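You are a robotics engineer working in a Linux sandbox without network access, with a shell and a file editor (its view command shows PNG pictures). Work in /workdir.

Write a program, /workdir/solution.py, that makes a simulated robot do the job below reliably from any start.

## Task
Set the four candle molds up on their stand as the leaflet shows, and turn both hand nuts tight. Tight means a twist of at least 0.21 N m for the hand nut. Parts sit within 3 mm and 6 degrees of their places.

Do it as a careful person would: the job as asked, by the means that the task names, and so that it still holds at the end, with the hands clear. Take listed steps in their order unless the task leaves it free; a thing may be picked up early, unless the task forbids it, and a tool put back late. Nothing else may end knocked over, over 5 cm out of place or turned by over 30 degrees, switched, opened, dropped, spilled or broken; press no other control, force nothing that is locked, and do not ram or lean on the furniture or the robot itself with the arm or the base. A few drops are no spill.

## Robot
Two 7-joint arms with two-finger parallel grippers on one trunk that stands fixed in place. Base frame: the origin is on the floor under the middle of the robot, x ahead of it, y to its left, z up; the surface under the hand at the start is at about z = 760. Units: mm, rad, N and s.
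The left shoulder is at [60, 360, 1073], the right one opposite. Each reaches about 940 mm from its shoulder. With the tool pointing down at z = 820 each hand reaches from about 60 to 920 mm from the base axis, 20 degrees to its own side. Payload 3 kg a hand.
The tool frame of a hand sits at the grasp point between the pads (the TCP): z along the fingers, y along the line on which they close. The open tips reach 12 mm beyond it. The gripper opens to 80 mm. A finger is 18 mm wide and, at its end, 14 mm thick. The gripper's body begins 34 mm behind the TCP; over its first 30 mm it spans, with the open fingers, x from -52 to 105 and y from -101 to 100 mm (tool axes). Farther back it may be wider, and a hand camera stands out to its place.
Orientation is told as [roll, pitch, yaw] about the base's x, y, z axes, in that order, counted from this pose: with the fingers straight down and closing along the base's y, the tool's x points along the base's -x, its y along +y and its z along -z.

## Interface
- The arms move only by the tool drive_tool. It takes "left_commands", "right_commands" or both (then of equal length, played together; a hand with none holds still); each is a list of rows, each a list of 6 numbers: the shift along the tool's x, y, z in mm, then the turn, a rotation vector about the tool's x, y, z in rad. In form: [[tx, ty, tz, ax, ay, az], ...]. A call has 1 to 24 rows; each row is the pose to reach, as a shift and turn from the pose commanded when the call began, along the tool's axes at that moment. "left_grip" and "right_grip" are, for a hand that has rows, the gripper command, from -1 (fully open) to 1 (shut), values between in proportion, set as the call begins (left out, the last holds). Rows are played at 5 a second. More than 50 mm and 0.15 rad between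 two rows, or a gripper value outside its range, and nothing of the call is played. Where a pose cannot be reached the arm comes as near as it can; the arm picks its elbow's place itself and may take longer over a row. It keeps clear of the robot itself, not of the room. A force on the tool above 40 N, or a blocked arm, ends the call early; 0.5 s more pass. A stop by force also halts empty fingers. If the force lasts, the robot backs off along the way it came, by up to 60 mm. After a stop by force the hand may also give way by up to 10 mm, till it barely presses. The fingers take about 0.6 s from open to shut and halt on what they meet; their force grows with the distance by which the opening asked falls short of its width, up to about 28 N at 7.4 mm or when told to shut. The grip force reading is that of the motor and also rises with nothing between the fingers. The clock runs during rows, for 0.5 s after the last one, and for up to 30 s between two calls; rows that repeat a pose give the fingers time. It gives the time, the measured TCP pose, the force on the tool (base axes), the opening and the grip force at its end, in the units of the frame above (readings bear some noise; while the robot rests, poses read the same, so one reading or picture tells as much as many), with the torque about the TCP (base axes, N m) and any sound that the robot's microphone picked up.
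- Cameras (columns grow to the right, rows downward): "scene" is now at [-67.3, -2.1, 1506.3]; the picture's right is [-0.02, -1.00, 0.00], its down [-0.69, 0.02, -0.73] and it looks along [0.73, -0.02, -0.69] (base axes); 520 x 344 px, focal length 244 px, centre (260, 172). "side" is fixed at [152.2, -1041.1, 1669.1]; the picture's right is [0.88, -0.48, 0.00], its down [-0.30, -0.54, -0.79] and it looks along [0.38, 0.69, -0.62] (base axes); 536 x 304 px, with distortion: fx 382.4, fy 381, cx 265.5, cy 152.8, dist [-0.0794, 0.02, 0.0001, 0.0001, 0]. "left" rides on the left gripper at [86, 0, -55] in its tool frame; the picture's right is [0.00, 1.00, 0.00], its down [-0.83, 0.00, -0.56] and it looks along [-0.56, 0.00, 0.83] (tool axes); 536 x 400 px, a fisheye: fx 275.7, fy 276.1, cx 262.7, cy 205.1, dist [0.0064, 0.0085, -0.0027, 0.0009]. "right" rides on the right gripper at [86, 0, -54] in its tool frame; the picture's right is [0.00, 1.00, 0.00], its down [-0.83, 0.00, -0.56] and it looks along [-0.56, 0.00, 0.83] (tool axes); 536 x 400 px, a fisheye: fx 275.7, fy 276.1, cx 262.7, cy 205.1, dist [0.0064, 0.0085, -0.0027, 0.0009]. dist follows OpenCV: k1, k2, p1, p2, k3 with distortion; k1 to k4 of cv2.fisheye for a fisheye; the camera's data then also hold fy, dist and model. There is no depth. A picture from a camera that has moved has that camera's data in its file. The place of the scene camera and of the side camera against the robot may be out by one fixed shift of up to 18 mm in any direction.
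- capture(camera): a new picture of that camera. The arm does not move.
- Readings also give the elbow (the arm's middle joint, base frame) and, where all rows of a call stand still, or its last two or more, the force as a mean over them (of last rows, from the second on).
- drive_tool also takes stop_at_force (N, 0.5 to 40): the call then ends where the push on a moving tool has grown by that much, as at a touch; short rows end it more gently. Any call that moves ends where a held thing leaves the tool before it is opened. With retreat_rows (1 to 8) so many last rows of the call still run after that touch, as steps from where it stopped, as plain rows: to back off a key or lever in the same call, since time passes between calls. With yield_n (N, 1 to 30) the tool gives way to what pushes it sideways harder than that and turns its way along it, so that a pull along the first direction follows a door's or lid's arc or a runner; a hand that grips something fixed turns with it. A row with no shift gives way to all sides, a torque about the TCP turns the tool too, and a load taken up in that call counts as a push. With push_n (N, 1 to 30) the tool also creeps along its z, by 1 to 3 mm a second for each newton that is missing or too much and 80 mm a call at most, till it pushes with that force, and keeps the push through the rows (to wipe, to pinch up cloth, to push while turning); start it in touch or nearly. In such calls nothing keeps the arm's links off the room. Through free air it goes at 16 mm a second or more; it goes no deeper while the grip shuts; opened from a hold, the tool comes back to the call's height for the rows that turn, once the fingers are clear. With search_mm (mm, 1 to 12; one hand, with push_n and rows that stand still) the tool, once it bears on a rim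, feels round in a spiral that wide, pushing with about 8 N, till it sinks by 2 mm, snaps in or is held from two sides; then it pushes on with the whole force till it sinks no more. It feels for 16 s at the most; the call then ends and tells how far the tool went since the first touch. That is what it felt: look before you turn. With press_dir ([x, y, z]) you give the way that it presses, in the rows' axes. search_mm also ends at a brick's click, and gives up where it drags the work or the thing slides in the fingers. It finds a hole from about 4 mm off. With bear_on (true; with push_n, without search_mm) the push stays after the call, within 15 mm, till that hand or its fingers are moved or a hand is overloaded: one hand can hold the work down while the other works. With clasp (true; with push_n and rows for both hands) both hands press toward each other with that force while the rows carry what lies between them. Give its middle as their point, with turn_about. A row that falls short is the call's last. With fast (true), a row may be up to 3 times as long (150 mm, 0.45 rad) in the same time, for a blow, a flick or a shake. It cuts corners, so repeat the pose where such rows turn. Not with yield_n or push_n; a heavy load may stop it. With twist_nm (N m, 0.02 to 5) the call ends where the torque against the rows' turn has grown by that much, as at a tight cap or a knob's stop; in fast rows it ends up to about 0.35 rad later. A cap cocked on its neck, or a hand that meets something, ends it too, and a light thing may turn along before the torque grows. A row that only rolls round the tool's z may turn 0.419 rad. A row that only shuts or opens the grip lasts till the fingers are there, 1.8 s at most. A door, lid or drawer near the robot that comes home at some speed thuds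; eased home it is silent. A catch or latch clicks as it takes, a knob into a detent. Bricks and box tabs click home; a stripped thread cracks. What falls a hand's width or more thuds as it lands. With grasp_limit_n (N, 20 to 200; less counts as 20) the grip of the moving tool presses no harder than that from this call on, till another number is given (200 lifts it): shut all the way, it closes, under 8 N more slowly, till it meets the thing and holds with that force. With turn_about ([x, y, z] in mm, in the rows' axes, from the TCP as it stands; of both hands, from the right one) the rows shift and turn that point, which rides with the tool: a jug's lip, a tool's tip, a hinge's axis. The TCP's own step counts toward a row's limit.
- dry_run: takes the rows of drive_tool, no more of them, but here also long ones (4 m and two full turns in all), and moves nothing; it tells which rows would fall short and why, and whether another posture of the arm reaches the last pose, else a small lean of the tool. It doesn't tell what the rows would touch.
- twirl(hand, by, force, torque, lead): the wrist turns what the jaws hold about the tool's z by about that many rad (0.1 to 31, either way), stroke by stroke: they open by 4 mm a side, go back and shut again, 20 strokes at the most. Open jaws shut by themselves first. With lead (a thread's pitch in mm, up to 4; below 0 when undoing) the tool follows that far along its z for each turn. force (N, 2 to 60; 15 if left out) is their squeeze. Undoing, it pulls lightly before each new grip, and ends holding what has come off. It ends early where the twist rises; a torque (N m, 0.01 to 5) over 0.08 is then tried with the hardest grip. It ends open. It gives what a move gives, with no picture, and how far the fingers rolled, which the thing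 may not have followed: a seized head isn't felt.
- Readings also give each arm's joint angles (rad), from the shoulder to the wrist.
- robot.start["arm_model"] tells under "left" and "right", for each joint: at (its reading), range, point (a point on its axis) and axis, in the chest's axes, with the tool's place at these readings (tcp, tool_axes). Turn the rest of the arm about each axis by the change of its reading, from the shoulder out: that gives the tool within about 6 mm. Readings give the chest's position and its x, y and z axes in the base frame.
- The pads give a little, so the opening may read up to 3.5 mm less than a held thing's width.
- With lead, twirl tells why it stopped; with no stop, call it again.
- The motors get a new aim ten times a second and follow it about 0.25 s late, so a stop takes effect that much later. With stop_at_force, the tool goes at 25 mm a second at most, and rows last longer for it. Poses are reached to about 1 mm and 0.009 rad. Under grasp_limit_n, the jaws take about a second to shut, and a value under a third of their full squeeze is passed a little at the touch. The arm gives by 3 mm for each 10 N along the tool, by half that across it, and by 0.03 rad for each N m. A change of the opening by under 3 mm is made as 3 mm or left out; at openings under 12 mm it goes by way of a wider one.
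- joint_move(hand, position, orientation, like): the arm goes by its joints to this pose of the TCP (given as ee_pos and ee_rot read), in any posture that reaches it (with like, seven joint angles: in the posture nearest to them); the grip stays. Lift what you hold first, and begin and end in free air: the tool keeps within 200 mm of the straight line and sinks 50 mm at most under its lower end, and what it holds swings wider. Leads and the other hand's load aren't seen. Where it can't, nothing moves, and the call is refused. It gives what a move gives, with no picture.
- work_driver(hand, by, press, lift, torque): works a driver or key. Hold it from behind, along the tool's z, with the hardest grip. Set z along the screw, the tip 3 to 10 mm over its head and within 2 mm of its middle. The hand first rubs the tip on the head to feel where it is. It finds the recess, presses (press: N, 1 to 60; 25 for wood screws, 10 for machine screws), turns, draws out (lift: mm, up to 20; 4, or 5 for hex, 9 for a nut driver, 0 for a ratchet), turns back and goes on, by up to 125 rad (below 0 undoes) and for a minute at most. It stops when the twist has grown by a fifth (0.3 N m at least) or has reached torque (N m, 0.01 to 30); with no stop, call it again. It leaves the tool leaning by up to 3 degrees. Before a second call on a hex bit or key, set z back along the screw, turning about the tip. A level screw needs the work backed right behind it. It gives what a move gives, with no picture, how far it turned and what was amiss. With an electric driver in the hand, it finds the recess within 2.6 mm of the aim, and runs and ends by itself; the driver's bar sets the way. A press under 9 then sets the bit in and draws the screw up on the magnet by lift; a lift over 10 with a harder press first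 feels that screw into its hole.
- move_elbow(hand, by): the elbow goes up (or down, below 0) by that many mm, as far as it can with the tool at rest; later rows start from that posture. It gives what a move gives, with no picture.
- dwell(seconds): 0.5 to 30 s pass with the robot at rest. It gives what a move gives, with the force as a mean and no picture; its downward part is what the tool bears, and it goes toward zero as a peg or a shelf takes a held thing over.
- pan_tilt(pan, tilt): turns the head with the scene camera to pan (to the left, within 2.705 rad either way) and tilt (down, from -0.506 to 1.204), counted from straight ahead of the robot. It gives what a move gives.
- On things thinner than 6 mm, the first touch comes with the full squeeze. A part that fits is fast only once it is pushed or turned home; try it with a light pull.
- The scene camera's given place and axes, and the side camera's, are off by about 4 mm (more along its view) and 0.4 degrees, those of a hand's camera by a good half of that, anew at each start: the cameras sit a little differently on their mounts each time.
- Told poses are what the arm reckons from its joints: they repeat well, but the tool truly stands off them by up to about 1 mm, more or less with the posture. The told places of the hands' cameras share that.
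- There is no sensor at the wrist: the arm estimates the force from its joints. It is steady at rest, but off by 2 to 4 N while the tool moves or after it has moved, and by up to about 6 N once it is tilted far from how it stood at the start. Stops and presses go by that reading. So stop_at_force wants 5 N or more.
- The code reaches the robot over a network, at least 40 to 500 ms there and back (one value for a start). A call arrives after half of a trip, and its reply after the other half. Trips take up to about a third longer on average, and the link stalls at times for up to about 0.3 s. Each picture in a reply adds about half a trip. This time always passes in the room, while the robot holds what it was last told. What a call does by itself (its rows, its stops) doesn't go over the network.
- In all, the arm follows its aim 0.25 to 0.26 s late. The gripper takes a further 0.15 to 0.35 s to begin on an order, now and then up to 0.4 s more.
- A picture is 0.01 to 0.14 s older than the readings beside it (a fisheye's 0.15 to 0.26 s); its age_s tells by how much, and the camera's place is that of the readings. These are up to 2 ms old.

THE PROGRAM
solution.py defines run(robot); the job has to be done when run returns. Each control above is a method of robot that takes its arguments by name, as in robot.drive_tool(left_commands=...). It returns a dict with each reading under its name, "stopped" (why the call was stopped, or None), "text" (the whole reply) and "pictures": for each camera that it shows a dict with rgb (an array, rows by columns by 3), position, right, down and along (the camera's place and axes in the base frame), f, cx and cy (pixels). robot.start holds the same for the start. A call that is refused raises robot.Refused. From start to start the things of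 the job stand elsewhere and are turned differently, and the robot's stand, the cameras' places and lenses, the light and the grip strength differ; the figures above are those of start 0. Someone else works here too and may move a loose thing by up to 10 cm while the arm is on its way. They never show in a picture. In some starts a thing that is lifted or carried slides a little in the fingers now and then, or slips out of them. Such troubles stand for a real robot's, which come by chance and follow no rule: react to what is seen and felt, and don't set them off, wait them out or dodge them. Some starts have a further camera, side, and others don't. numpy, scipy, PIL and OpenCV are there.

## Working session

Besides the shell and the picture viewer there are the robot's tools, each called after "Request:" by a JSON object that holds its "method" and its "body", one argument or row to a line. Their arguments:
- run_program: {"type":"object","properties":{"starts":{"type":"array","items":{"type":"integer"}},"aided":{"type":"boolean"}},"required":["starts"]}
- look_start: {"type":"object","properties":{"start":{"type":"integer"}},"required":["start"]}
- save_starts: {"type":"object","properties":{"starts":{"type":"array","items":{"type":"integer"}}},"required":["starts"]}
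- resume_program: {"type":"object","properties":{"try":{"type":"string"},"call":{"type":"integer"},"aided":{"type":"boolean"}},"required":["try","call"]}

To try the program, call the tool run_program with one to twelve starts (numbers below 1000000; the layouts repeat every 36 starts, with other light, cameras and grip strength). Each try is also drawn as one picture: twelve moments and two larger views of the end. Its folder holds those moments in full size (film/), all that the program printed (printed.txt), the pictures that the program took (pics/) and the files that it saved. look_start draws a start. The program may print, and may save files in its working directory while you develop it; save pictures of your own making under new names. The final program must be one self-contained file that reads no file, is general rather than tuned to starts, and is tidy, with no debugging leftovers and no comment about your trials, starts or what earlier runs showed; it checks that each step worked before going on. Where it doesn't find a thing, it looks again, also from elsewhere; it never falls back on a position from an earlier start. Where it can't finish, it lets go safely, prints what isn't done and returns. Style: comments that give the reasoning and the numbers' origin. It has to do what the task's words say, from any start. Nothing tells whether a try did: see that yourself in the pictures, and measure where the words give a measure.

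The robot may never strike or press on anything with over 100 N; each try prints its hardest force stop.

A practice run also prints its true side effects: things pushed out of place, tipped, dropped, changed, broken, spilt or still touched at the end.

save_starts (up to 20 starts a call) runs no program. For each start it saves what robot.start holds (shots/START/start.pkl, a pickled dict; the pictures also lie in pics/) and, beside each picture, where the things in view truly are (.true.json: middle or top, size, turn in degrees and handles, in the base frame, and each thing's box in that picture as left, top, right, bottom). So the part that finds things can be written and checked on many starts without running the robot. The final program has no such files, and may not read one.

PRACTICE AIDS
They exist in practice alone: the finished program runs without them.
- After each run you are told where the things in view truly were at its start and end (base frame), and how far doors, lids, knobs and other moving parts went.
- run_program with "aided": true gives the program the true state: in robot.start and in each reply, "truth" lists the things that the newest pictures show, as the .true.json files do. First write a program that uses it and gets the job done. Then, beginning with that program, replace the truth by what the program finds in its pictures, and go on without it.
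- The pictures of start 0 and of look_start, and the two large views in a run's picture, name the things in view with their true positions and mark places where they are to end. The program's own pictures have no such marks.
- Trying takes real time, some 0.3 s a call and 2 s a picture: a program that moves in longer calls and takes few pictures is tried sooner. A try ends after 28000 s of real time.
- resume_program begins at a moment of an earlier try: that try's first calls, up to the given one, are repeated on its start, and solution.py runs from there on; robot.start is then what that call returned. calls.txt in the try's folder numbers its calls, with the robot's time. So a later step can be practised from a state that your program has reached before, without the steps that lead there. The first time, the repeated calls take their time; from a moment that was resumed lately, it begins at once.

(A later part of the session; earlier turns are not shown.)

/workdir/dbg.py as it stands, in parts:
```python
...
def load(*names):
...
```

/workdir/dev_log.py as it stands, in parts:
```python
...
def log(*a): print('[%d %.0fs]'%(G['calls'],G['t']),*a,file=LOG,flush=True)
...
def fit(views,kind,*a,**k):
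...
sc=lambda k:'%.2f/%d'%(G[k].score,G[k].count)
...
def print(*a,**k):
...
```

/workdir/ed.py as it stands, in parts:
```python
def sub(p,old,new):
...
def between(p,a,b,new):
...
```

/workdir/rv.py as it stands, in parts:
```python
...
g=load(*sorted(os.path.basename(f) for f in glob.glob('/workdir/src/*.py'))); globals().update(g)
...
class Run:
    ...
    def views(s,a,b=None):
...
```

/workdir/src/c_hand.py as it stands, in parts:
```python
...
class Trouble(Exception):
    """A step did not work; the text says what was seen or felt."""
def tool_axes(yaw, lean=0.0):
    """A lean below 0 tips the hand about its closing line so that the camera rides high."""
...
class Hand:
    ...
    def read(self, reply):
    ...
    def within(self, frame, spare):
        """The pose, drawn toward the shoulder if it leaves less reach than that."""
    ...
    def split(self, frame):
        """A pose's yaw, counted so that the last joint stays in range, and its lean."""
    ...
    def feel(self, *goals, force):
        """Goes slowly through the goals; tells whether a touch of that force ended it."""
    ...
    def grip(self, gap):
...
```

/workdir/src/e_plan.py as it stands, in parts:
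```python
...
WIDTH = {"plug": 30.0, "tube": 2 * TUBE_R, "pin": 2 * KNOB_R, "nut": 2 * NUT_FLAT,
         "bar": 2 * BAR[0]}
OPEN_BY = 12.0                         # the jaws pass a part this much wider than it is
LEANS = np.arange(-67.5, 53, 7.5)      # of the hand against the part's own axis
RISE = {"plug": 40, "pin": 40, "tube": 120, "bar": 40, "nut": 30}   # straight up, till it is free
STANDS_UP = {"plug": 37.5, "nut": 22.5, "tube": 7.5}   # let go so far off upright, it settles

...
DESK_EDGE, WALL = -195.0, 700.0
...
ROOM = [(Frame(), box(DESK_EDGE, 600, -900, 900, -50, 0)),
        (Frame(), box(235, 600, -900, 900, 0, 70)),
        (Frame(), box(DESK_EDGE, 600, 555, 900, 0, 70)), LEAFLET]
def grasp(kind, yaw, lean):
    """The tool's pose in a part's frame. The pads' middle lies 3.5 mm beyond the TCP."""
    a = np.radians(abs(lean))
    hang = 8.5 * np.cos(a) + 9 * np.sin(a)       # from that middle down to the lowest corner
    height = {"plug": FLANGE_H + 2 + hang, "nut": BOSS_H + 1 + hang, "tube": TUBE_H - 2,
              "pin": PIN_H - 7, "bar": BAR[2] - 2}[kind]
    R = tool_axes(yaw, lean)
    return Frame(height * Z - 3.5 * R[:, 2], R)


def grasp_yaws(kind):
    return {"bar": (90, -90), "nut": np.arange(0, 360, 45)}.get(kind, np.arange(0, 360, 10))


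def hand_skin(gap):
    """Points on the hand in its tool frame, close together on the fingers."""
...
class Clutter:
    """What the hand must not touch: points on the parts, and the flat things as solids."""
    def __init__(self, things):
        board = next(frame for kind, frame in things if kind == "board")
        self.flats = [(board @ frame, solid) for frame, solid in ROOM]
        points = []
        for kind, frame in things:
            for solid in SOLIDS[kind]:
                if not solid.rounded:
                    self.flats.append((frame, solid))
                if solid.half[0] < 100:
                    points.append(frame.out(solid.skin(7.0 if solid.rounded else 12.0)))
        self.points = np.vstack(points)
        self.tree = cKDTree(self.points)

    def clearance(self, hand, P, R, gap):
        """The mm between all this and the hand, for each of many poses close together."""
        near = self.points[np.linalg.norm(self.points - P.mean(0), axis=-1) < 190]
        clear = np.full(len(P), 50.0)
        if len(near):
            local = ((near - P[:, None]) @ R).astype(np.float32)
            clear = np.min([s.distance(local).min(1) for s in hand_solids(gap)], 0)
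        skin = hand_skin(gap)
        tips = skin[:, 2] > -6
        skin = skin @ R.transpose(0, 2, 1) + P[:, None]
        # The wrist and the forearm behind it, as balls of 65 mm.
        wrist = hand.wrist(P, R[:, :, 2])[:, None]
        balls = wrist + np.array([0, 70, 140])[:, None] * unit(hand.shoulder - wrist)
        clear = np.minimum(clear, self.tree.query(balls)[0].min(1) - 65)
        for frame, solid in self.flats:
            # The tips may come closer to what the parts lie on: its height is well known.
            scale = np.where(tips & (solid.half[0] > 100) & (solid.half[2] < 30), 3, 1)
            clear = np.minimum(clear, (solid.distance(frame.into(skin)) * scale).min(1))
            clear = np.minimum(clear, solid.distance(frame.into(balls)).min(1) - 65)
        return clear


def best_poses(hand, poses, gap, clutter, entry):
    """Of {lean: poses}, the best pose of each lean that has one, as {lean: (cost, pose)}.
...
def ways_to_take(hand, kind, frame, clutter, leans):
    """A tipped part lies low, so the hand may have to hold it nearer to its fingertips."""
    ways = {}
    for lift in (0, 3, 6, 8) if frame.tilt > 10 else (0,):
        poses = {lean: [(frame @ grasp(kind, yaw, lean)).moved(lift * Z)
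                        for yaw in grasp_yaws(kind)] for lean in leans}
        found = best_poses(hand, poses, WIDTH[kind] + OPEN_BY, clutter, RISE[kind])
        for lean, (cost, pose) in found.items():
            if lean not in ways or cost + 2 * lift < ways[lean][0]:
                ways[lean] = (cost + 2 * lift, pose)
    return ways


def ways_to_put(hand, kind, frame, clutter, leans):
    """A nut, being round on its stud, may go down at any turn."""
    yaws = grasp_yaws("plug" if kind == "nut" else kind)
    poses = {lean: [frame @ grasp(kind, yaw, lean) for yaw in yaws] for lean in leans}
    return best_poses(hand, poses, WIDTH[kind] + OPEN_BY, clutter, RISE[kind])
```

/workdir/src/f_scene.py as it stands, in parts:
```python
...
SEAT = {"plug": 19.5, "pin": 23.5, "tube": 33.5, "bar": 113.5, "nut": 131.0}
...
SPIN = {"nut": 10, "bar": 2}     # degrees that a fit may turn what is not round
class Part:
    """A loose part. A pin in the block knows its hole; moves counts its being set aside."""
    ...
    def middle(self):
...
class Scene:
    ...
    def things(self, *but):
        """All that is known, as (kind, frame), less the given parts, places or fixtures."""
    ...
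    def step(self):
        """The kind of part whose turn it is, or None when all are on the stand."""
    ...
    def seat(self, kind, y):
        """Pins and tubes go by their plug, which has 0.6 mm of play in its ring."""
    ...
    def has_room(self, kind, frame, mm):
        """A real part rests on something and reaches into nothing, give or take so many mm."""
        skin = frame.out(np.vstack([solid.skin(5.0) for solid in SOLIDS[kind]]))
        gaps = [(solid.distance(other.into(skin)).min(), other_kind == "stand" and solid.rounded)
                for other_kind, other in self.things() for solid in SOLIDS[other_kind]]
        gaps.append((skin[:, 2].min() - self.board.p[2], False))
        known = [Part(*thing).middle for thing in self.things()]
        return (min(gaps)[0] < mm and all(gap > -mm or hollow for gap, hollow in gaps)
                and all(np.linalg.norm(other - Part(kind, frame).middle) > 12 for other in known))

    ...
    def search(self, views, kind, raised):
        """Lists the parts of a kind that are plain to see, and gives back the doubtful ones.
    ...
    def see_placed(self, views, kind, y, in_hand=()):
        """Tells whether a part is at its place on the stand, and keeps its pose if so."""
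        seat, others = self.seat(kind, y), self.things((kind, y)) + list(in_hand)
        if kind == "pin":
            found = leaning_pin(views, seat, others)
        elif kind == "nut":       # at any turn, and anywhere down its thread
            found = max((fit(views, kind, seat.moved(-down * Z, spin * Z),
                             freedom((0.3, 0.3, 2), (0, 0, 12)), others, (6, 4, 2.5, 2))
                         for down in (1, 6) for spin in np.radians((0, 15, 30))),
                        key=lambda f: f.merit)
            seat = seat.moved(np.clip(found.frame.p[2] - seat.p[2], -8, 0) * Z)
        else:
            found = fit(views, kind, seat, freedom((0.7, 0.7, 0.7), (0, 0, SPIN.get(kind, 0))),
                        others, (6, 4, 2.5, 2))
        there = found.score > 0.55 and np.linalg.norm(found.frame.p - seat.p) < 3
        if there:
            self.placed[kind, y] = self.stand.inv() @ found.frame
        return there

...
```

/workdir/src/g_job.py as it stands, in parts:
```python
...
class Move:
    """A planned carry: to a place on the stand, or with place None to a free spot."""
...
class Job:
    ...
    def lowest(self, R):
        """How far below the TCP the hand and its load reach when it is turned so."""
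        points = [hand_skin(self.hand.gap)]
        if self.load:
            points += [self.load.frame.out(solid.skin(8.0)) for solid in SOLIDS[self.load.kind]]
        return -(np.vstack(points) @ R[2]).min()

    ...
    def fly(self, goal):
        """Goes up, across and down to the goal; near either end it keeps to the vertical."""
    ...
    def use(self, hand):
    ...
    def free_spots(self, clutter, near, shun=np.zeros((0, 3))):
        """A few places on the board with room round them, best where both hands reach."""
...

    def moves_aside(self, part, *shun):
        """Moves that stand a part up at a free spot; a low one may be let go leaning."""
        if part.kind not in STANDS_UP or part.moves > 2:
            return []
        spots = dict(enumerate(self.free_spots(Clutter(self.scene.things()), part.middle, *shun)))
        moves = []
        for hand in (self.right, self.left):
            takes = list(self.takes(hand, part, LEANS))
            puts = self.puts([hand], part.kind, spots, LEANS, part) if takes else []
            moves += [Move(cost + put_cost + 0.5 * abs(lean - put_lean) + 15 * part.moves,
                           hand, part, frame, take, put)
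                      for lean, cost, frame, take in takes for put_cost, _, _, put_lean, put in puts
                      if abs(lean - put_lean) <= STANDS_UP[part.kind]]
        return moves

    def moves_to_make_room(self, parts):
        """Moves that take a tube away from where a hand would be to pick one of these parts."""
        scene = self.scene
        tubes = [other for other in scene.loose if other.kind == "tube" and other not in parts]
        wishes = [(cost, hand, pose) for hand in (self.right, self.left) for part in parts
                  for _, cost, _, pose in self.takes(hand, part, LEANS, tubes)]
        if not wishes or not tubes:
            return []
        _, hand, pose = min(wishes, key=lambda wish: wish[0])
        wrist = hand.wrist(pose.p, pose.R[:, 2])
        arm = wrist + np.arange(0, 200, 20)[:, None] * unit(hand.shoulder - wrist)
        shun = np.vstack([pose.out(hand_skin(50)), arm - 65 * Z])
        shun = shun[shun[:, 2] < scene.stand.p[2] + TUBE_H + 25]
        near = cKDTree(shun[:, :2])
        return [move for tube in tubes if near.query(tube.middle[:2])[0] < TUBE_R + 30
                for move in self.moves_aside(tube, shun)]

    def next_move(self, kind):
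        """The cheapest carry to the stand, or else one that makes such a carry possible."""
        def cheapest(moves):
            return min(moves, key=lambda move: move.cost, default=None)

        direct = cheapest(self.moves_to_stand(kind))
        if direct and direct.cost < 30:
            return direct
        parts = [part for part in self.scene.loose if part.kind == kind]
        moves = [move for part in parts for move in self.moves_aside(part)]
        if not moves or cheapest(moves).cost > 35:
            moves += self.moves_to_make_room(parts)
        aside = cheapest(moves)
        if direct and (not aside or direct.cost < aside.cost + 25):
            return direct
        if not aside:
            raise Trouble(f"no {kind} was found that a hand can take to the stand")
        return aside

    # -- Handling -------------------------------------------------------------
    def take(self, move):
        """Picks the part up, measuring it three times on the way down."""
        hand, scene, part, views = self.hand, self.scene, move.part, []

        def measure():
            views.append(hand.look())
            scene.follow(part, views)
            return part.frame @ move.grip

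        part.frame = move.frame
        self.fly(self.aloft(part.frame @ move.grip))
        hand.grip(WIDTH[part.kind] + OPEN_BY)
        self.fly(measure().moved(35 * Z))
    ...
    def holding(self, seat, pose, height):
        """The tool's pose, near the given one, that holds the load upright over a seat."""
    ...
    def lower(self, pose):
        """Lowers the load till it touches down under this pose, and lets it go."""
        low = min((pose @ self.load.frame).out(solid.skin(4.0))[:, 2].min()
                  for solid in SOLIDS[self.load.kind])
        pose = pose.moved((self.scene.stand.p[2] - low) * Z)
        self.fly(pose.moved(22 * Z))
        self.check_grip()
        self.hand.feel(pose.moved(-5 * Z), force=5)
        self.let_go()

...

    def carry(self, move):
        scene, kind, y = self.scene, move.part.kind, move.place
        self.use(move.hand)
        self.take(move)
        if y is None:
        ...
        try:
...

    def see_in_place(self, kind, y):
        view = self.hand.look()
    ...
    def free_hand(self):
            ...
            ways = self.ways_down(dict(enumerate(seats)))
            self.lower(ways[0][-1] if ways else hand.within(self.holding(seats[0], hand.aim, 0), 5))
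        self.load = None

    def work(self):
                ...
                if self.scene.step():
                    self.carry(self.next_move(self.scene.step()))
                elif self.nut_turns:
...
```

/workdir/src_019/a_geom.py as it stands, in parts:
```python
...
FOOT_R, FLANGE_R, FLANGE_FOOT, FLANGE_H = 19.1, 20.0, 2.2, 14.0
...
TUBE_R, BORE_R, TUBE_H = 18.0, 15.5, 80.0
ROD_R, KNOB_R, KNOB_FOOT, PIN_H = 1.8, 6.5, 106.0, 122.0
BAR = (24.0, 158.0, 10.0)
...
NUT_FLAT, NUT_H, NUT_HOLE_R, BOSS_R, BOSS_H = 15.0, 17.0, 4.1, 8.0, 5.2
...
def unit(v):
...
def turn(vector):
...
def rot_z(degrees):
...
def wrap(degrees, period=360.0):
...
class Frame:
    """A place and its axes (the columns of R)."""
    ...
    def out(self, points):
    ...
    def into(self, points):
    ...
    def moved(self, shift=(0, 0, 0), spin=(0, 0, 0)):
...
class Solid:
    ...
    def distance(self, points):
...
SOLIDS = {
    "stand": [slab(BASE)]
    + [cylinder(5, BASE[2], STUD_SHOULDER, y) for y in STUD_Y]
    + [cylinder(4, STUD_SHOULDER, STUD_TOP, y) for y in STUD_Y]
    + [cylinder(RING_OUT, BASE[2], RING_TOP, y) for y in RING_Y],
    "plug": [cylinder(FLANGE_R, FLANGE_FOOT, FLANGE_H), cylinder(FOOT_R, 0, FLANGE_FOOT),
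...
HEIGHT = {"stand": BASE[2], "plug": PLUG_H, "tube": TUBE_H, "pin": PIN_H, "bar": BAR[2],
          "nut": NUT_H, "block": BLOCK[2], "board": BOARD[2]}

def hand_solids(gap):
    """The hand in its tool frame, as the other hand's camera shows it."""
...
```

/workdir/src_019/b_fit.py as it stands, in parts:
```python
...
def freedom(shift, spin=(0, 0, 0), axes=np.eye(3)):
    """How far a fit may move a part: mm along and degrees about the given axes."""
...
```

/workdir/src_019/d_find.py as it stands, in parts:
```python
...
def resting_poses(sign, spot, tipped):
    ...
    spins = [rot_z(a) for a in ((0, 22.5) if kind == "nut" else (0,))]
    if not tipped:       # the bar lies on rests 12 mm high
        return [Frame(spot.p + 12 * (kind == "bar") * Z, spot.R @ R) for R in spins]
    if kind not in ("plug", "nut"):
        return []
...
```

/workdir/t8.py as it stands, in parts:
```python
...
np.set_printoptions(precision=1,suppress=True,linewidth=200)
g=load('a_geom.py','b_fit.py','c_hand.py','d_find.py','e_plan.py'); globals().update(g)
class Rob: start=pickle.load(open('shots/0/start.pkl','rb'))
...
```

```bash
cd /workdir && for s in 134 142 139 117 119; do echo == $s; grep -v "   feel\|   load\|   stand\|   follow\|   placed\|stuck?\|twirl\|SOUND stop\|stop drive" runs/021_start$s/log.txt | grep -B3 -A4 "PRINT L.*\(left the\|not in the f\)" | sed 's/SURVEY board.*block \[[^]]*\]/SURVEY/; s/pin([^)]*) //g; s/yaw [-0-9]* z \[[^]]*\] roll [-0-9]* slack [-0-9]*//g' | cut -c1-170; done
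```

```text
== 134
[248 566s] MOVE tube right [620.4  89.9 812.6] -> 32.0 cost 4.6 yaw 160->180 lean -38
[269 612s] MOVE tube right [711.  44. 813.] -> -96.0 cost 1.9 yaw 130->-90 lean -22
[278 632s]   STUCK from [709.5  44.9 854.4]  at [710.   44.7 884. ]  goals ['[709.8  44.9 884.2] '] ['time: 632.1', 'right_ee_pos: [709.2, 45.1, 883.6]', 'right_ee_rot: [
[278 632s] PRINT Looking again: the right arm did not get to its goal: stopped in row 4 (right hand): the held thing left the tool; the commanded pose is now the measured
[305 688s] SURVEY tube(712,41,813|0) tube(880,39,811|0) tube(714,186,812|0) bar(671,-160,789|0) nut(712,-469,781|0) nut(625,-369,780|0) missing {}
[305 688s] MOVE tube right [712.3  41.6 813.1] -> -96.0 cost 4.2 yaw 160->-90 lean -22
[326 749s] MOVE tube right [714.7 186.3 812.6] -> -32.0 cost 3.9 yaw -140->180 lean -22
[337 778s]   STUCK from [713.9 185.2 884.4]  at [713.7 184.2 996.3]  goals ['[ 713.9  185.2 1019.5] ', '[ 800.1 -192.2 1019.4] '] ['time: 778.1', 'right_ee_pos: [712.8, 1
[337 778s] PRINT Looking again: the tube is not in the fingers (opening 0.0)
[365 836s] SURVEY tube(880,39,812|0) tube(713,186,813|0) bar(671,-160,789|0) nut(712,-469,781|0) nut(624,-369,780|0) missing {}
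[365 836s] MOVE tube right [713.7 186.1 813.3] -> -32.0 cost 5.7 yaw -140->180 lean -22
[388 894s] MOVE tube left [880.5  39.6 812.2] -> [663.3 103.5 851.6] cost 21.7 yaw 120->-160 lean -53
[406 942s] MOVE tube right [665.1 103.9 812.6] -> 96.0 cost 3.1 yaw 130->140 lean -15
== 142
[330 755s] MOVE nut right [ 687.6 -483.6  776.8] -> -140.0 cost 34.0 yaw -103->50 lean -0
[340 783s]   SOUND heard: thud
[340 783s]   STUCK from [ 688.4 -492.7  818.5]  at [ 711.3 -442.2  965.5]  goals ['[ 688.4 -492.7  965.6] ', '[ 797.  -254.1  965.6] ', '[ 797.  -254.1  962. ] '] ['time:
[340 783s] PRINT Looking again: the nut is not in the fingers (opening 0.0)
[367 837s] SURVEY nut(690,-445,782|0) nut(763,-326,781|0) missing {}
[367 837s] MOVE nut right [ 691.  -445.4  782.1] -> -140.0 cost 2.4 yaw 41->50 lean -0
[388 880s] MOVE nut right [ 763.9 -326.2  781.9] -> [620.   64.7 791. ] cost 16.3 yaw 175->80 lean -22
[403 915s] MOVE nut left [621.5  73.2 783.4] -> 140.0 cost 2.3 yaw -56->140 lean -4
== 139
[230 464s] MOVE tube left [836.  183.4 813.1] -> [649.8 134.2 852.8] cost 3.7 yaw 170->-70 lean -7
[241 491s]   SOUND heard: thud
[241 491s]   STUCK from [836.4 183.7 884.7]  at [ 758.7  163.4 1021.2]  goals ['[ 836.4  183.7 1020.6] ', '[ 649.8  134.2 1020.6] ', '[649.8 134.2 877.1] '] ['time: 491.3
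[241 491s] PRINT Looking again: the left arm did not get to its goal: stopped in row 14 (left hand): the held thing left the tool; the commanded pose is now the measured 
[269 542s] SURVEY tube(864,106,812|0) tube(778,167,813|0) bar(669,-160,789|0) nut(604,-427,780|0) nut(693,-488,780|0) missing {}
[269 542s] MOVE tube left [778.8 167.3 813.5] -> [709.6  59.6 852.8] cost 0.0 yaw -60->-70 lean -0
[283 580s] MOVE tube right [708.6  60.2 813.5] -> -96.0 cost 3.9 yaw 130->-90 lean -22
[307 631s] MOVE tube left [865.  106.7 812.7] -> [664.9 103.3 852.5] cost 6.3 yaw 170->-80 lean -22
[324 669s] MOVE tube right [664.1 104.3 813.3] -> 96.0 cost 3.1 yaw 130->140 lean -15
[334 690s]   STUCK from [662.6 105.6 854.4]  at [662.5 105.2 884.4]  goals ['[662.4 105.3 884.4] '] ['time: 689.6', 'right_ee_pos: [663.6, 105.1, 884.0]', 'right_ee_rot: 
[334 690s] PRINT Looking again: the right arm did not get to its goal: stopped in row 5 (right hand): the held thing left the tool; the commanded pose is now the measured
[361 740s] SURVEY tube(664,104,813|0) bar(669,-160,789|0) nut(605,-427,780|0) nut(693,-488,780|0) missing {}
[361 740s] MOVE tube right [664.9 104.5 813.4] -> 96.0 cost 3.1 yaw 130->140 lean -15
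[384 790s] MOVE bar right [ 669.9 -160.2  789.7] -> 0.0 cost 3.1 yaw 90->90 lean -7
[402 821s] MOVE nut right [ 605.  -427.1  780.9] -> -140.0 cost 0.4 yaw 28->50 lean -0
== 117
[225 441s] MOVE tube right [794.5 105.4 813.8] -> -32.0 cost 18.9 yaw 170->180 lean -38
[248 485s] MOVE tube left [864.1 105.2 813.3] -> [634.6 154.7 853.5] cost 7.8 yaw -170->-80 lean -22
[259 511s]   STUCK from [863.2 104.8 885.1]  at [635.2 155.4 912.7]  goals ['[ 863.2  104.8 1020.4] ', '[ 634.6  154.7 1020.4] ', '[634.6 154.7 876.9] '] ['time: 511.2', 
[259 511s] PRINT Looking again: the left arm did not get to its goal: stopped in row 24 (left hand): the held thing left the tool; the commanded pose is now the measured 
[287 560s] SURVEY tube(633,158,812|0) bar(669,-109,790|0) nut(698,-394,781|0) nut(580,-149,780|0) missing {}
[287 560s] MOVE tube right [633.8 158.2 812.8] -> -96.0 cost 4.0 yaw 150->-90 lean -22
[309 612s] MOVE bar right [ 669.2 -109.2  790.6] -> 0.0 cost 1.7 yaw 90->90 lean -0
[328 644s] MOVE nut right [ 698.8 -394.   781.3] -> -140.0 cost 0.7 yaw 21->50 lean -0
== 119
[357 692s] MOVE nut left [620.9  64.4 780.7] -> 140.0 cost 2.7 yaw -56->140 lean -4
[368 716s]   SOUND heard: thud
[368 716s]   STUCK from [620.4  63.8 820.6]  at [643.7  59.  957. ]  goals ['[620.4  63.8 956.4] ', '[797.9  29.8 956.4] '] ['time: 715.6', 'left_ee_pos: [643.6, 59.2, 95
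[368 716s] PRINT Looking again: the nut is not in the fingers (opening 0.0)
[396 768s] SURVEY nut(635,61,779|0) missing {}
[396 768s] MOVE nut left [635.1  61.3 779.7] -> 140.0 cost 0.8 yaw -72->140 lean -4
[414 802s] MOVE turn 140.0 False
[424 947s] MOVE turn -140.0 True
```

```bash
cd /workdir && python3 - <<'E'
import re,glob,numpy as np
rows=[]
for d in sorted(glob.glob('runs/021*')):
    t=open(d+'/log.txt').read()
    for m in re.split(r'\n(?=\[\d+ \d+s\] MOVE)',t)[1:]:
        if not re.match(r'\S+ \S+ MOVE tube',m): continue
        f=re.findall(r'feel (6|12|18) \w+ off \[(.*?)\]',m); p=re.search(r'placed tube \S+ (\w+) \[(.*?)\] (\S+)',m)
        if f and p:
            z=[float(x[1].split()[2]) for x in f]; h=z[0]-4-sum(12-a for a in z[1:])
            rows.append((round(12-z[-1],1) if len(z)>1 else 0,round(h,1),p[2],p[3]))
rows.sort()
for r in rows[::2]: print(*r)
E
grep -c "feel 6" runs/021*/log.txt | cut -c15-; grep -h "END" runs/021*/log.txt | cut -c1-40
```

```text
-0.1 1.0  0.8 -0.4  0.5 0.93/112
0 0.1 0.4 0.4 0.2 0.93/113
0 0.3 0.5 0.4 0.3 1.00/80
0 0.6  1.1 -0.2  0.8 0.95/120
0 0.7 0.6 0.1 0.5 0.98/115
0.1 0.7  0.7 -0.1  0.3 0.81/77
0.1 1.0  0.2 -0.3  0.6 0.97/80
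0.1 1.1 0.6 0.7 0.5 0.89/84
0.2 0.7 0.5 0.5 0.4 0.90/113
0.2 2.0 1.4 0.7 0.4 0.86/114
0.3 0.5 1.  0.3 0.2 0.91/110
0.4 0.4 0.2 1.5 0.3 0.83/115
0.6 0.7  1.1 -0.6  0.3 0.97/113
0.7 0.4  1.1 -0.1  0.3 0.95/112
0.7 0.7  1.4  1.1 -0.2 0.88/112
1.0 0.1  1.9 -0.4 -0.2 0.71/112
1.2 0.9 1.1 0.9 0.5 0.91/113
1.6 0.8  1.4 -0.3  0.6 0.93/90
1.9 1.1  2.1 -1.1 -0.1 0.73/111
1.9 3.2  0.9 -2.1  1.2 0.88/112
2.0 2.9 0.5 0.2 1.  1.00/80
2.3 0.2 2.9 1.  0.5 0.82/113
2.3 0.8  2.6 -1.4 -0.1 0.83/111
2.4 0.7  2.3 -1.9 -0.9 0.55/114
2.6 1.4 1.9 1.5 2.5 0.57/117
114/log.txt:15
117/log.txt:15
119/log.txt:19
129/log.txt:15
131/log.txt:16
133/log.txt:15
134/log.txt:15
136/log.txt:15
137/log.txt:13
139/log.txt:16
142/log.txt:15
143/log.txt:15
[413 1205s] END cpu 117 elbow 363.2 [('b
[407 1123s] END cpu 120 elbow 380.2 [('b
[459 1262s] END cpu 88 elbow 381.3 [('ba
[442 1223s] END cpu 117 elbow 361.1 [('b
[408 1102s] END cpu 89 elbow 362.9 [('ba
[401 1222s] END cpu 96 elbow 390.9 [('ba
[528 1511s] END cpu 131 elbow 359.9 [('b
[379 1149s] END cpu 111 elbow 367.0 [('b
[576 1326s] END cpu 199 elbow 360.2 [('p
[486 1306s] END cpu 118 elbow 357.1 [('b
[468 1438s] END cpu 142 elbow 380.9 [('b
[405 1238s] END cpu 98 elbow 355.1 [('ba
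```

```bash
cd /workdir && cp -r src src_021 && python3 - <<'E'
from ed import *
# a helper for a part's surface
sub('a_geom.py','''def hand_solids(gap):''','''def part_skin(kind, frame, step):
    return frame.out(np.vstack([solid.skin(step) for solid in SOLIDS[kind]]))


def hand_solids(gap):''')
sub('f_scene.py','skin = frame.out(np.vstack([solid.skin(5.0) for solid in SOLIDS[kind]]))','skin = part_skin(kind, frame, 5.0)')
sub('g_job.py','points += [self.load.frame.out(solid.skin(8.0)) for solid in SOLIDS[self.load.kind]]','points.append(part_skin(self.load.kind, self.load.frame, 8.0))')
sub('g_job.py','''        low = min((pose @ self.load.frame).out(solid.skin(4.0))[:, 2].min()
                  for solid in SOLIDS[self.load.kind])
''','''        low = part_skin(self.load.kind, pose @ self.load.frame, 4.0)[:, 2].min()
''')
# the bar off its rests
sub('d_find.py','''    if not tipped:       # the bar lies on rests 12 mm high
        return [Frame(spot.p + 12 * (kind == "bar") * Z, spot.R @ R) for R in spins]
''','''    if kind == "bar":    # on its rests, which are 12 mm high, on the board, or half on something
        slopes = [turn(s * v) for s in (-1, 1) for v in (0.06 * X, 0.3 * Y)]
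        poses = [Frame(6 * Z, R) for R in slopes] if tipped else [Frame(12 * Z), Frame()]
        return [spot @ pose for pose in poses]
    if not tipped:
        return [Frame(spot.p, spot.R @ R) for R in spins]
''')
sub('e_plan.py','''    """A tipped part lies low, so the hand may have to hold it nearer to its fingertips."""
    ways = {}
    for lift in (0, 3, 6, 8) if frame.tilt > 10 else (0,):''','''    """A tipped part or a dropped bar lies low, and may have to be held nearer to the fingertips."""
    ways = {}
    for lift in (0, 3, 6, 8) if frame.tilt > 10 or kind == "bar" else (0,):''')
# a nut upside down
between('e_plan.py','    a = np.radians(abs(lean))','def grasp_yaws','''    R = tool_axes(yaw, lean)
    hang = 8.5 * abs(R[2, 2]) + 9 * abs(R[2, 0])       # from that middle to the lowest corner
    height = {"plug": FLANGE_H + 2 + hang, "tube": TUBE_H - 2, "pin": PIN_H - 7, "bar": BAR[2] - 2,
              "nut": BOSS_H + 1 + hang if abs(lean) < 90 else NUT_H - 2 - hang}[kind]
    return Frame(height * Z - 3.5 * R[:, 2], R)


''')
between('g_job.py','    def moves_aside(self','    def moves_to_make_room','''    def moves_aside(self, part, *shun):
        """Moves that stand a part up at a free spot; a low one may be let go leaning.

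        A nut that lies upside down is laid on its side first, as no wrist turns it right over.
        """
        if part.kind not in STANDS_UP or part.moves > 2:
            return []
        over = part.kind == "nut" and part.frame.tilt > 150
        least, most = (89, 91) if over else (0, STANDS_UP[part.kind])
        spots = dict(enumerate(self.free_spots(Clutter(self.scene.things()), part.middle, *shun)))
        moves = []
        for hand in (self.right, self.left):
            takes = list(self.takes(hand, part, LEANS + 180 * over))
            puts = self.puts([hand], part.kind, spots, LEANS, part) if takes else []
            moves += [Move(cost + put_cost + 0.5 * abs(wrap(lean - put_lean)) + 15 * part.moves,
                           hand, part, frame, take, put)
                      for lean, cost, frame, take in takes for put_cost, _, _, put_lean, put in puts
                      if least <= abs(wrap(lean - put_lean)) <= most]
        return moves

''')
sub('g_job.py','''            self.lower(ways[0][-1] if ways else hand.within(self.holding(seats[0], hand.aim, 0), 5))
''','''            as_held = hand.aim.moved(seats[0].p - (hand.aim @ self.load.frame).p)
            self.lower(ways[0][-1] if ways else hand.within(as_held, 5))
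''')
# pushing
between('e_plan.py','def ways_to_put(hand',None,'''def ways_to_put(hand, kind, frame, clutter, leans):
    """A nut, being round on its stud, may go down at any turn."""
    yaws = grasp_yaws("plug" if kind == "nut" else kind)
    poses = {lean: [frame @ grasp(kind, yaw, lean) for yaw in yaws] for lean in leans}
    return best_poses(hand, poses, WIDTH[kind] + OPEN_BY, clutter, RISE[kind])


def ways_to_push(hand, kind, frame, heading, clutter):
    """Yields (cost, start, shift), ever farther, for shut fingers that push a part along."""
    way, skin = rot_z(heading) @ X, part_skin(kind, frame, 5.0)
    foot = np.r_[skin.mean(0)[:2], skin[:, 2].min()]
    behind = foot + (((skin - foot) @ way).min() - RUN_UP - 15) * way    # a finger is 15 mm thick
    axes = [tool_axes(heading + yaw, lean) for yaw in range(0, 360, 90) for lean in (-40, -20, 0, 20)]
    starts = [Frame(behind + (4 - (hand_skin(0) @ R[2]).min()) * Z, R) for R in axes]
    costs = dict.fromkeys(range(len(starts)), 0.0)
    for far in range(0, 260, 20):
        poses = {i: [starts[i].moved(far * way)] for i in costs}
        found = best_poses(hand, poses, 0, clutter, 40)
        costs = {i: max(costs[i], found[i][0]) for i in found}
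        if not costs or not clutter.leaves_room(skin + max(0, far - RUN_UP) * way):
            return
        best = min(costs, key=costs.get)
        yield costs[best], starts[best], far * way
''')
sub('e_plan.py','''STANDS_UP = {''','''RUN_UP = 20.0                          # pushing fingers come down this far behind a part
STANDS_UP = {''')
sub('e_plan.py','''    def clearance(self, hand''','''    def leaves_room(self, skin):
        """Whether a part with these surface points is well on the desk and reaches into nothing."""
        return (self.board.into(skin)[:, 0].min() > DESK_EDGE + 20
                and all(solid.distance(frame.into(skin)).min() > -4 for frame, solid in self.flats)
                and self.tree.query(skin)[0].min() > 2)

    def clearance(self, hand''')
sub('e_plan.py','''        board = next(frame for kind, frame in things if kind == "board")
        self.flats = [(board @ frame, solid) for frame, solid in ROOM]''','''        self.board = next(frame for kind, frame in things if kind == "board")
        self.flats = [(self.board @ frame, solid) for frame, solid in ROOM]''')
sub('g_job.py','''        """The cheapest carry to the stand, or else one that makes such a carry possible."""''','''        """The cheapest carry to the stand, else one that makes such a carry possible, or None."""''')
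sub('g_job.py','''        if not aside:
            raise Trouble(f"no {kind} was found that a hand can take to the stand")
        return aside
''','''        return aside

    def pushes(self, part):
        """Yields (cost, hand, start, shift) for pushes after which a hand can take the part."""
        clutter, hands = Clutter(self.scene.things(part)), (self.right, self.left)
        axis = part.frame.R[:, 2 if part.frame.tilt > 45 else 0]
        for heading in np.degrees(np.arctan2(axis[1], axis[0])) + np.arange(0, 360, 90):
            for hand in hands:
                ways = list(ways_to_push(hand, part.kind, part.frame, heading, clutter))
                for cost, start, shift in ways[:1:-3]:
                    there = Part(part.kind, part.frame.moved(shift - RUN_UP * unit(shift)))
                    takes = [take[1] for h in hands for take in self.takes(h, there, LEANS, [part])]
                    if takes:
                        yield cost + min(takes) + 0.03 * np.linalg.norm(shift), hand, start, shift
''')
sub('g_job.py','''    def see_in_place(self''','''    def push_clear(self, kind):
        """The last resort for a part that has fallen where no grasp fits."""
        pushes = [push for part in self.scene.loose if part.kind == kind
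                  for push in self.pushes(part)]
        if pushes:
            _, hand, start, shift = min(pushes, key=lambda push: push[0])
            self.use(hand)
            hand.grip(0)
            self.fly(start.moved(40 * Z))
            if not hand.feel(start, force=8):
                hand.feel(start.moved(shift), force=8)
            hand.move(hand.aim.moved(40 * Z - 5 * unit(shift)), step=15)

    def see_in_place(self''')
sub('g_job.py','''    def carry(self, move):
        scene, kind, y = self.scene, move.part.kind, move.place
        self.use(move.hand)
''','''    def carry(self, kind):
        """Takes a part of this kind to the stand, or moves one that helps toward that."""
        move = self.next_move(kind)
        if move is None:
            self.push_clear(kind)
            raise Trouble(f"no {kind} was found that a hand can take to the stand")
        scene, y = self.scene, move.place
        self.use(move.hand)
''')
sub('g_job.py','self.carry(self.next_move(self.scene.step()))','self.carry(self.scene.step())')
# a tube that was pressed home may lean a little
sub('f_scene.py','''        else:
            found = fit(views, kind, seat, freedom((0.7, 0.7, 0.7), (0, 0, SPIN.get(kind, 0))),
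                        others, (6, 4, 2.5, 2))
        there = found.score > 0.55 and np.linalg.norm(found.frame.p - seat.p) < 3
''','''        else:                     # a tube that was pressed on may lean a little with its plug
            spin = (1, 1, 0) if kind == "tube" else (0, 0, SPIN.get(kind, 0))
            found = fit(views, kind, seat, freedom((0.7, 0.7, 0.7), spin), others, (6, 4, 2.5, 2),
                        pivot=0)
        there = found.score > 0.55 and np.linalg.norm(found.frame.p - seat.p) < 3
''')
E
cat > t34.py <<'E'
from rv import *
import re
for name in sys.argv[1:]:
    r=Run(name); t=open(r.d+'/log.txt').read(); out=''
    for m in re.finditer(r'\[(\d+) \d+s\]    stand \[(.*?)\] (\S+) \S+\n\[\1 \d+s\]    placed tube (\S+) (\w+) \[(.*?)\] (\S+)',t):
        c=int(m[1]); sc=r.scene(c-1); sc.stand=Frame(np.array(m[2].split(),float),rot_z(float(m[3]))); y=float(m[4])
        sc.loose=[p for p in sc.loose if np.linalg.norm(p.middle[:2]-sc.seat('tube',y).p[:2])>30]
        L=[]; f0=fit; g['fit']=lambda *a,**k:(L.append(f0(*a,**k)),L[-1])[1]
        ok=sc.see_placed(r.views(c),'tube',y); g['fit']=f0; f=L[-1]
        out+=' | %s %s t%.1f %.2f'%('' if ok else 'NO',f.frame.p-sc.seat('tube',y).p,f.frame.tilt,f.score)
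    print(name[9:],re.sub(' +',' ',out))
E
python3 t34.py 021_start{137,119,133,142,114,143,129,139}
cat > t35.py <<'E'
from rv import *
import t8
j=Job(t8.Rob); j.scene=sc=Run('021_start137').scene(500); j.right.fence=sc.board.p[1]+375; j.left.wall=sc.board.p[1]+700
p=[p for p in sc.loose if p.kind=='tube'][0]
rng=np.random.default_rng(int(sys.argv[1])); kind=sys.argv[2]; sc.loose.remove(p)
if kind=='nut':
    sc.loose=[]; sc.placed['tube',96.]=Frame((0,96,SEAT['tube'])); sc.placed['bar',0.]=Frame((0,0,SEAT['bar']))
for n in range(int(sys.argv[3])):
    while n or kind!='tube' or sys.argv[1]!='0':
        a=rng.uniform(0,180); c=np.array([rng.uniform(620,880),rng.uniform(-220,200) if kind=='tube' else rng.uniform(-500,80),sc.stand.p[2]+(18 if kind=='tube' else 15)])
        tilt=90 if kind=='tube' else rng.choice([0,90,180]); R=rot_z(a)@turn(np.radians(tilt)*Y)
        if tilt!=90: c[2]-=6.5
        p=Part(kind,Frame(c-HEIGHT[kind]/2*R[:,2],R))
        if Clutter(sc.things()).leaves_room(part_skin(kind,p.frame,5)): break
    sc.loose.append(p); t0=time.time(); m=j.next_move(kind); s='%s%.0f%s'%(m.hand.side[0],m.cost,'' if m.place else ' aside') if m else 'none'
    if not m:
        P=list(j.pushes(p)); b=min(P,key=lambda q:q[0],default=None); s+=' push %s %.0f %s'%(b[1].side,b[0],b[3]) if b else ' NO PUSH'
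    print(p.middle[:2].round(),'%.0f'%p.frame.tilt,(p.frame.R[:2,2]*10).round(),s,'%.0fs'%(time.time()-t0),flush=True); sc.loose.remove(p)
E
export OMP_NUM_THREADS=1 OPENBLAS_NUM_THREADS=1; (timeout 500 python3 t35.py 0 tube 26 > /tmp/a.txt 2>&1 & timeout 500 python3 t35.py 1 nut 36 > /tmp/b.txt 2>&1; wait); cat /tmp/a.txt; echo; cat /tmp/b.txt
```

```text
137  | [-0.1 -0.4 0. ] t0.3 0.97 | [0.5 0.3 0.2] t0.3 0.88 | [ 0.3 -0.2 1.5] t2.3 0.98 | [1.3 0.3 1.3] t1.8 0.98 | [ 0.9 -0.4 0.9] t1.1 0.97
119  | [0.1 0. 1. ] t0.4 1.00 | [ 1. -0.3 0.1] t1.4 0.80 | [-0.1 -0.1 0.5] t0.8 0.93 | [0.4 0.6 0.5] t0.3 0.91
133  | [ 0.4 -0.1 0.2] t1.4 0.72 | [-0.4 -0.5 0.6] t2.6 0.83 | [1.2 0.2 0.4] t0.7 0.96 | [ 0.1 -0. 0.5] t0.1 0.95
142  | [-0. 0.6 0.3] t0.3 0.85 | [-0.1 -0.2 0.8] t0.8 0.96 | [0. 0.4 0.6] t2.5 0.85 | [-0.2 -0.9 0. ] t1.5 0.88
114  | [-0. -0.1 0.3] t0.2 0.81 | [-0.2 -0. 0.6] t0.4 0.97 | [ 0.7 -0.4 0.4] t1.7 0.77 | [0.5 0.6 0.5] t0.1 0.94
143  | [-0. 0.1 0.2] t0.3 1.00 | [-0.5 0.7 0.6] t2.8 0.88 | [ 0.4 -0. 0.3] t0.8 0.88 | [ 0.2 -0.1 0.2] t0.2 0.90
129  | [-0.2 -0.4 0.3] t0.3 0.95 | [-0.1 -0.3 0.5] t0.8 0.93 | [-0.1 -0.2 0.4] t0.1 0.98 | [0.1 0.6 0.9] t0.8 0.94
139  | [ 0.2 -0.1 0.3] t0.2 0.80 | [ 0.6 -0.3 0.4] t0.8 0.74 | [-0. -0.1 0.4] t0.9 0.96 | [0.5 0.4 0.7] t0.7 0.91
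[860.  75.] 89 [-10.  -0.] none push left 49 [40.  1.  0.] 4s
[831. 163.] 90 [10.  1.] l23 aside 2s
[629.  86.] 90 [-9.  4.] r44 4s
[794.  52.] 90 [9. 4.] l60 aside 5s
[720. 199.] 90 [-4.  9.] l29 aside 3s
[798.  53.] 90 [-10.   1.] r34 3s
[ 721. -163.] 90 [-6.  8.] none NO PUSH 6s
[851. 172.] 90 [ 0. 10.] l28 aside 2s
[679.  42.] 90 [-9.  3.] r34 3s
[836. 111.] 90 [10.  3.] r39 4s
[659. -31.] 90 [5. 9.] l63 aside 5s
[698.  62.] 90 [-2. 10.] l23 aside 3s
[784. 169.] 90 [9. 3.] r34 3s
[781. 198.] 90 [ 2. 10.] r39 3s
[740.  98.] 90 [-10.   2.] r34 3s
[758. 110.] 90 [ 0. 10.] l23 aside 4s
[811.  79.] 90 [ 3. 10.] l35 aside 3s
[650.  86.] 90 [-10.   2.] r14 1s
[875. 182.] 90 [-9.  4.] l22 aside 3s
[873. 154.] 90 [9. 5.] l23 aside 3s
[735. 171.] 90 [-1. 10.] l23 aside 4s
[810.  38.] 90 [10.  1.] l53 aside 5s
[753. 170.] 90 [-7.  7.] l22 aside 2s
[732. 186.] 90 [5. 9.] r35 3s
[833.  43.] 90 [ 3. 10.] l51 aside 4s
[728. 129.] 90 [-8.  5.] l22 aside 4s

[730. -20.] 180 [0. 0.] l196 aside 5s
[ 763. -484.] 180 [0. 0.] r163 aside 3s
[706. -43.] 180 [-0.  0.] l194 aside 7s
[ 738. -422.] 90 [6. 8.] none push right 25 [-69.6 -97.8   0. ] 2s
[688. -65.] 90 [8. 6.] none NO PUSH 1s
[746.  69.] 180 [0. 0.] l196 aside 4s
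[ 761. -339.] 180 [-0.  0.] none NO PUSH 2s
[ 872. -201.] 0 [0. 0.] none NO PUSH 1s
[ 630. -193.] 180 [-0.  0.] l179 aside 5s
[688. -13.] 90 [-3. 10.] l80 aside 3s
[ 670. -453.] 0 [0. 0.] r3 1s
[ 622. -125.] 90 [7. 8.] l149 aside 3s
[829.  59.] 0 [0. 0.] l18 aside 2s
[745.  19.] 180 [0. 0.] l195 aside 5s
[ 626. -109.] 90 [-3. 10.] none push right 25 [ 16.6 -57.6   0. ] 2s
[636. -21.] 90 [-9.  5.] r81 aside 4s
[ 723. -497.] 90 [8. 5.] r161 aside 3s
[ 648. -133.] 0 [0. 0.] r3 1s
[ 761. -386.] 180 [0. 0.] r216 aside 4s
[ 687. -458.] 180 [0. 0.] r182 aside 3s
[ 729. -114.] 0 [0. 0.] none NO PUSH 4s
[ 737. -287.] 180 [0. 0.] none NO PUSH 2s
[ 673. -335.] 0 [0. 0.] r3 1s
[770.  64.] 0 [0. 0.] l2 aside 3s
[ 747. -377.] 0 [0. 0.] r5 1s
[ 757. -414.] 0 [0. 0.] r35 4s
[697.  -9.] 180 [0. 0.] l193 aside 5s
[723.  46.] 90 [6. 8.] l84 aside 2s
[877. -60.] 180 [0. 0.] none NO PUSH 1s
[ 719. -279.] 90 [-4.  9.] none NO PUSH 2s
[ 624. -214.] 90 [-0. 10.] l81 aside 4s
[ 855. -490.] 180 [0. 0.] r199 aside 4s
[688.  -8.] 0 [0. 0.] r3 1s
[ 627. -241.] 90 [-7.  7.] l184 aside 5s
[ 744. -426.] 90 [4. 9.] none push right 24 [ -47.  -110.4    0. ] 2s
[721. -41.] 0 [0. 0.] r15 1s
```

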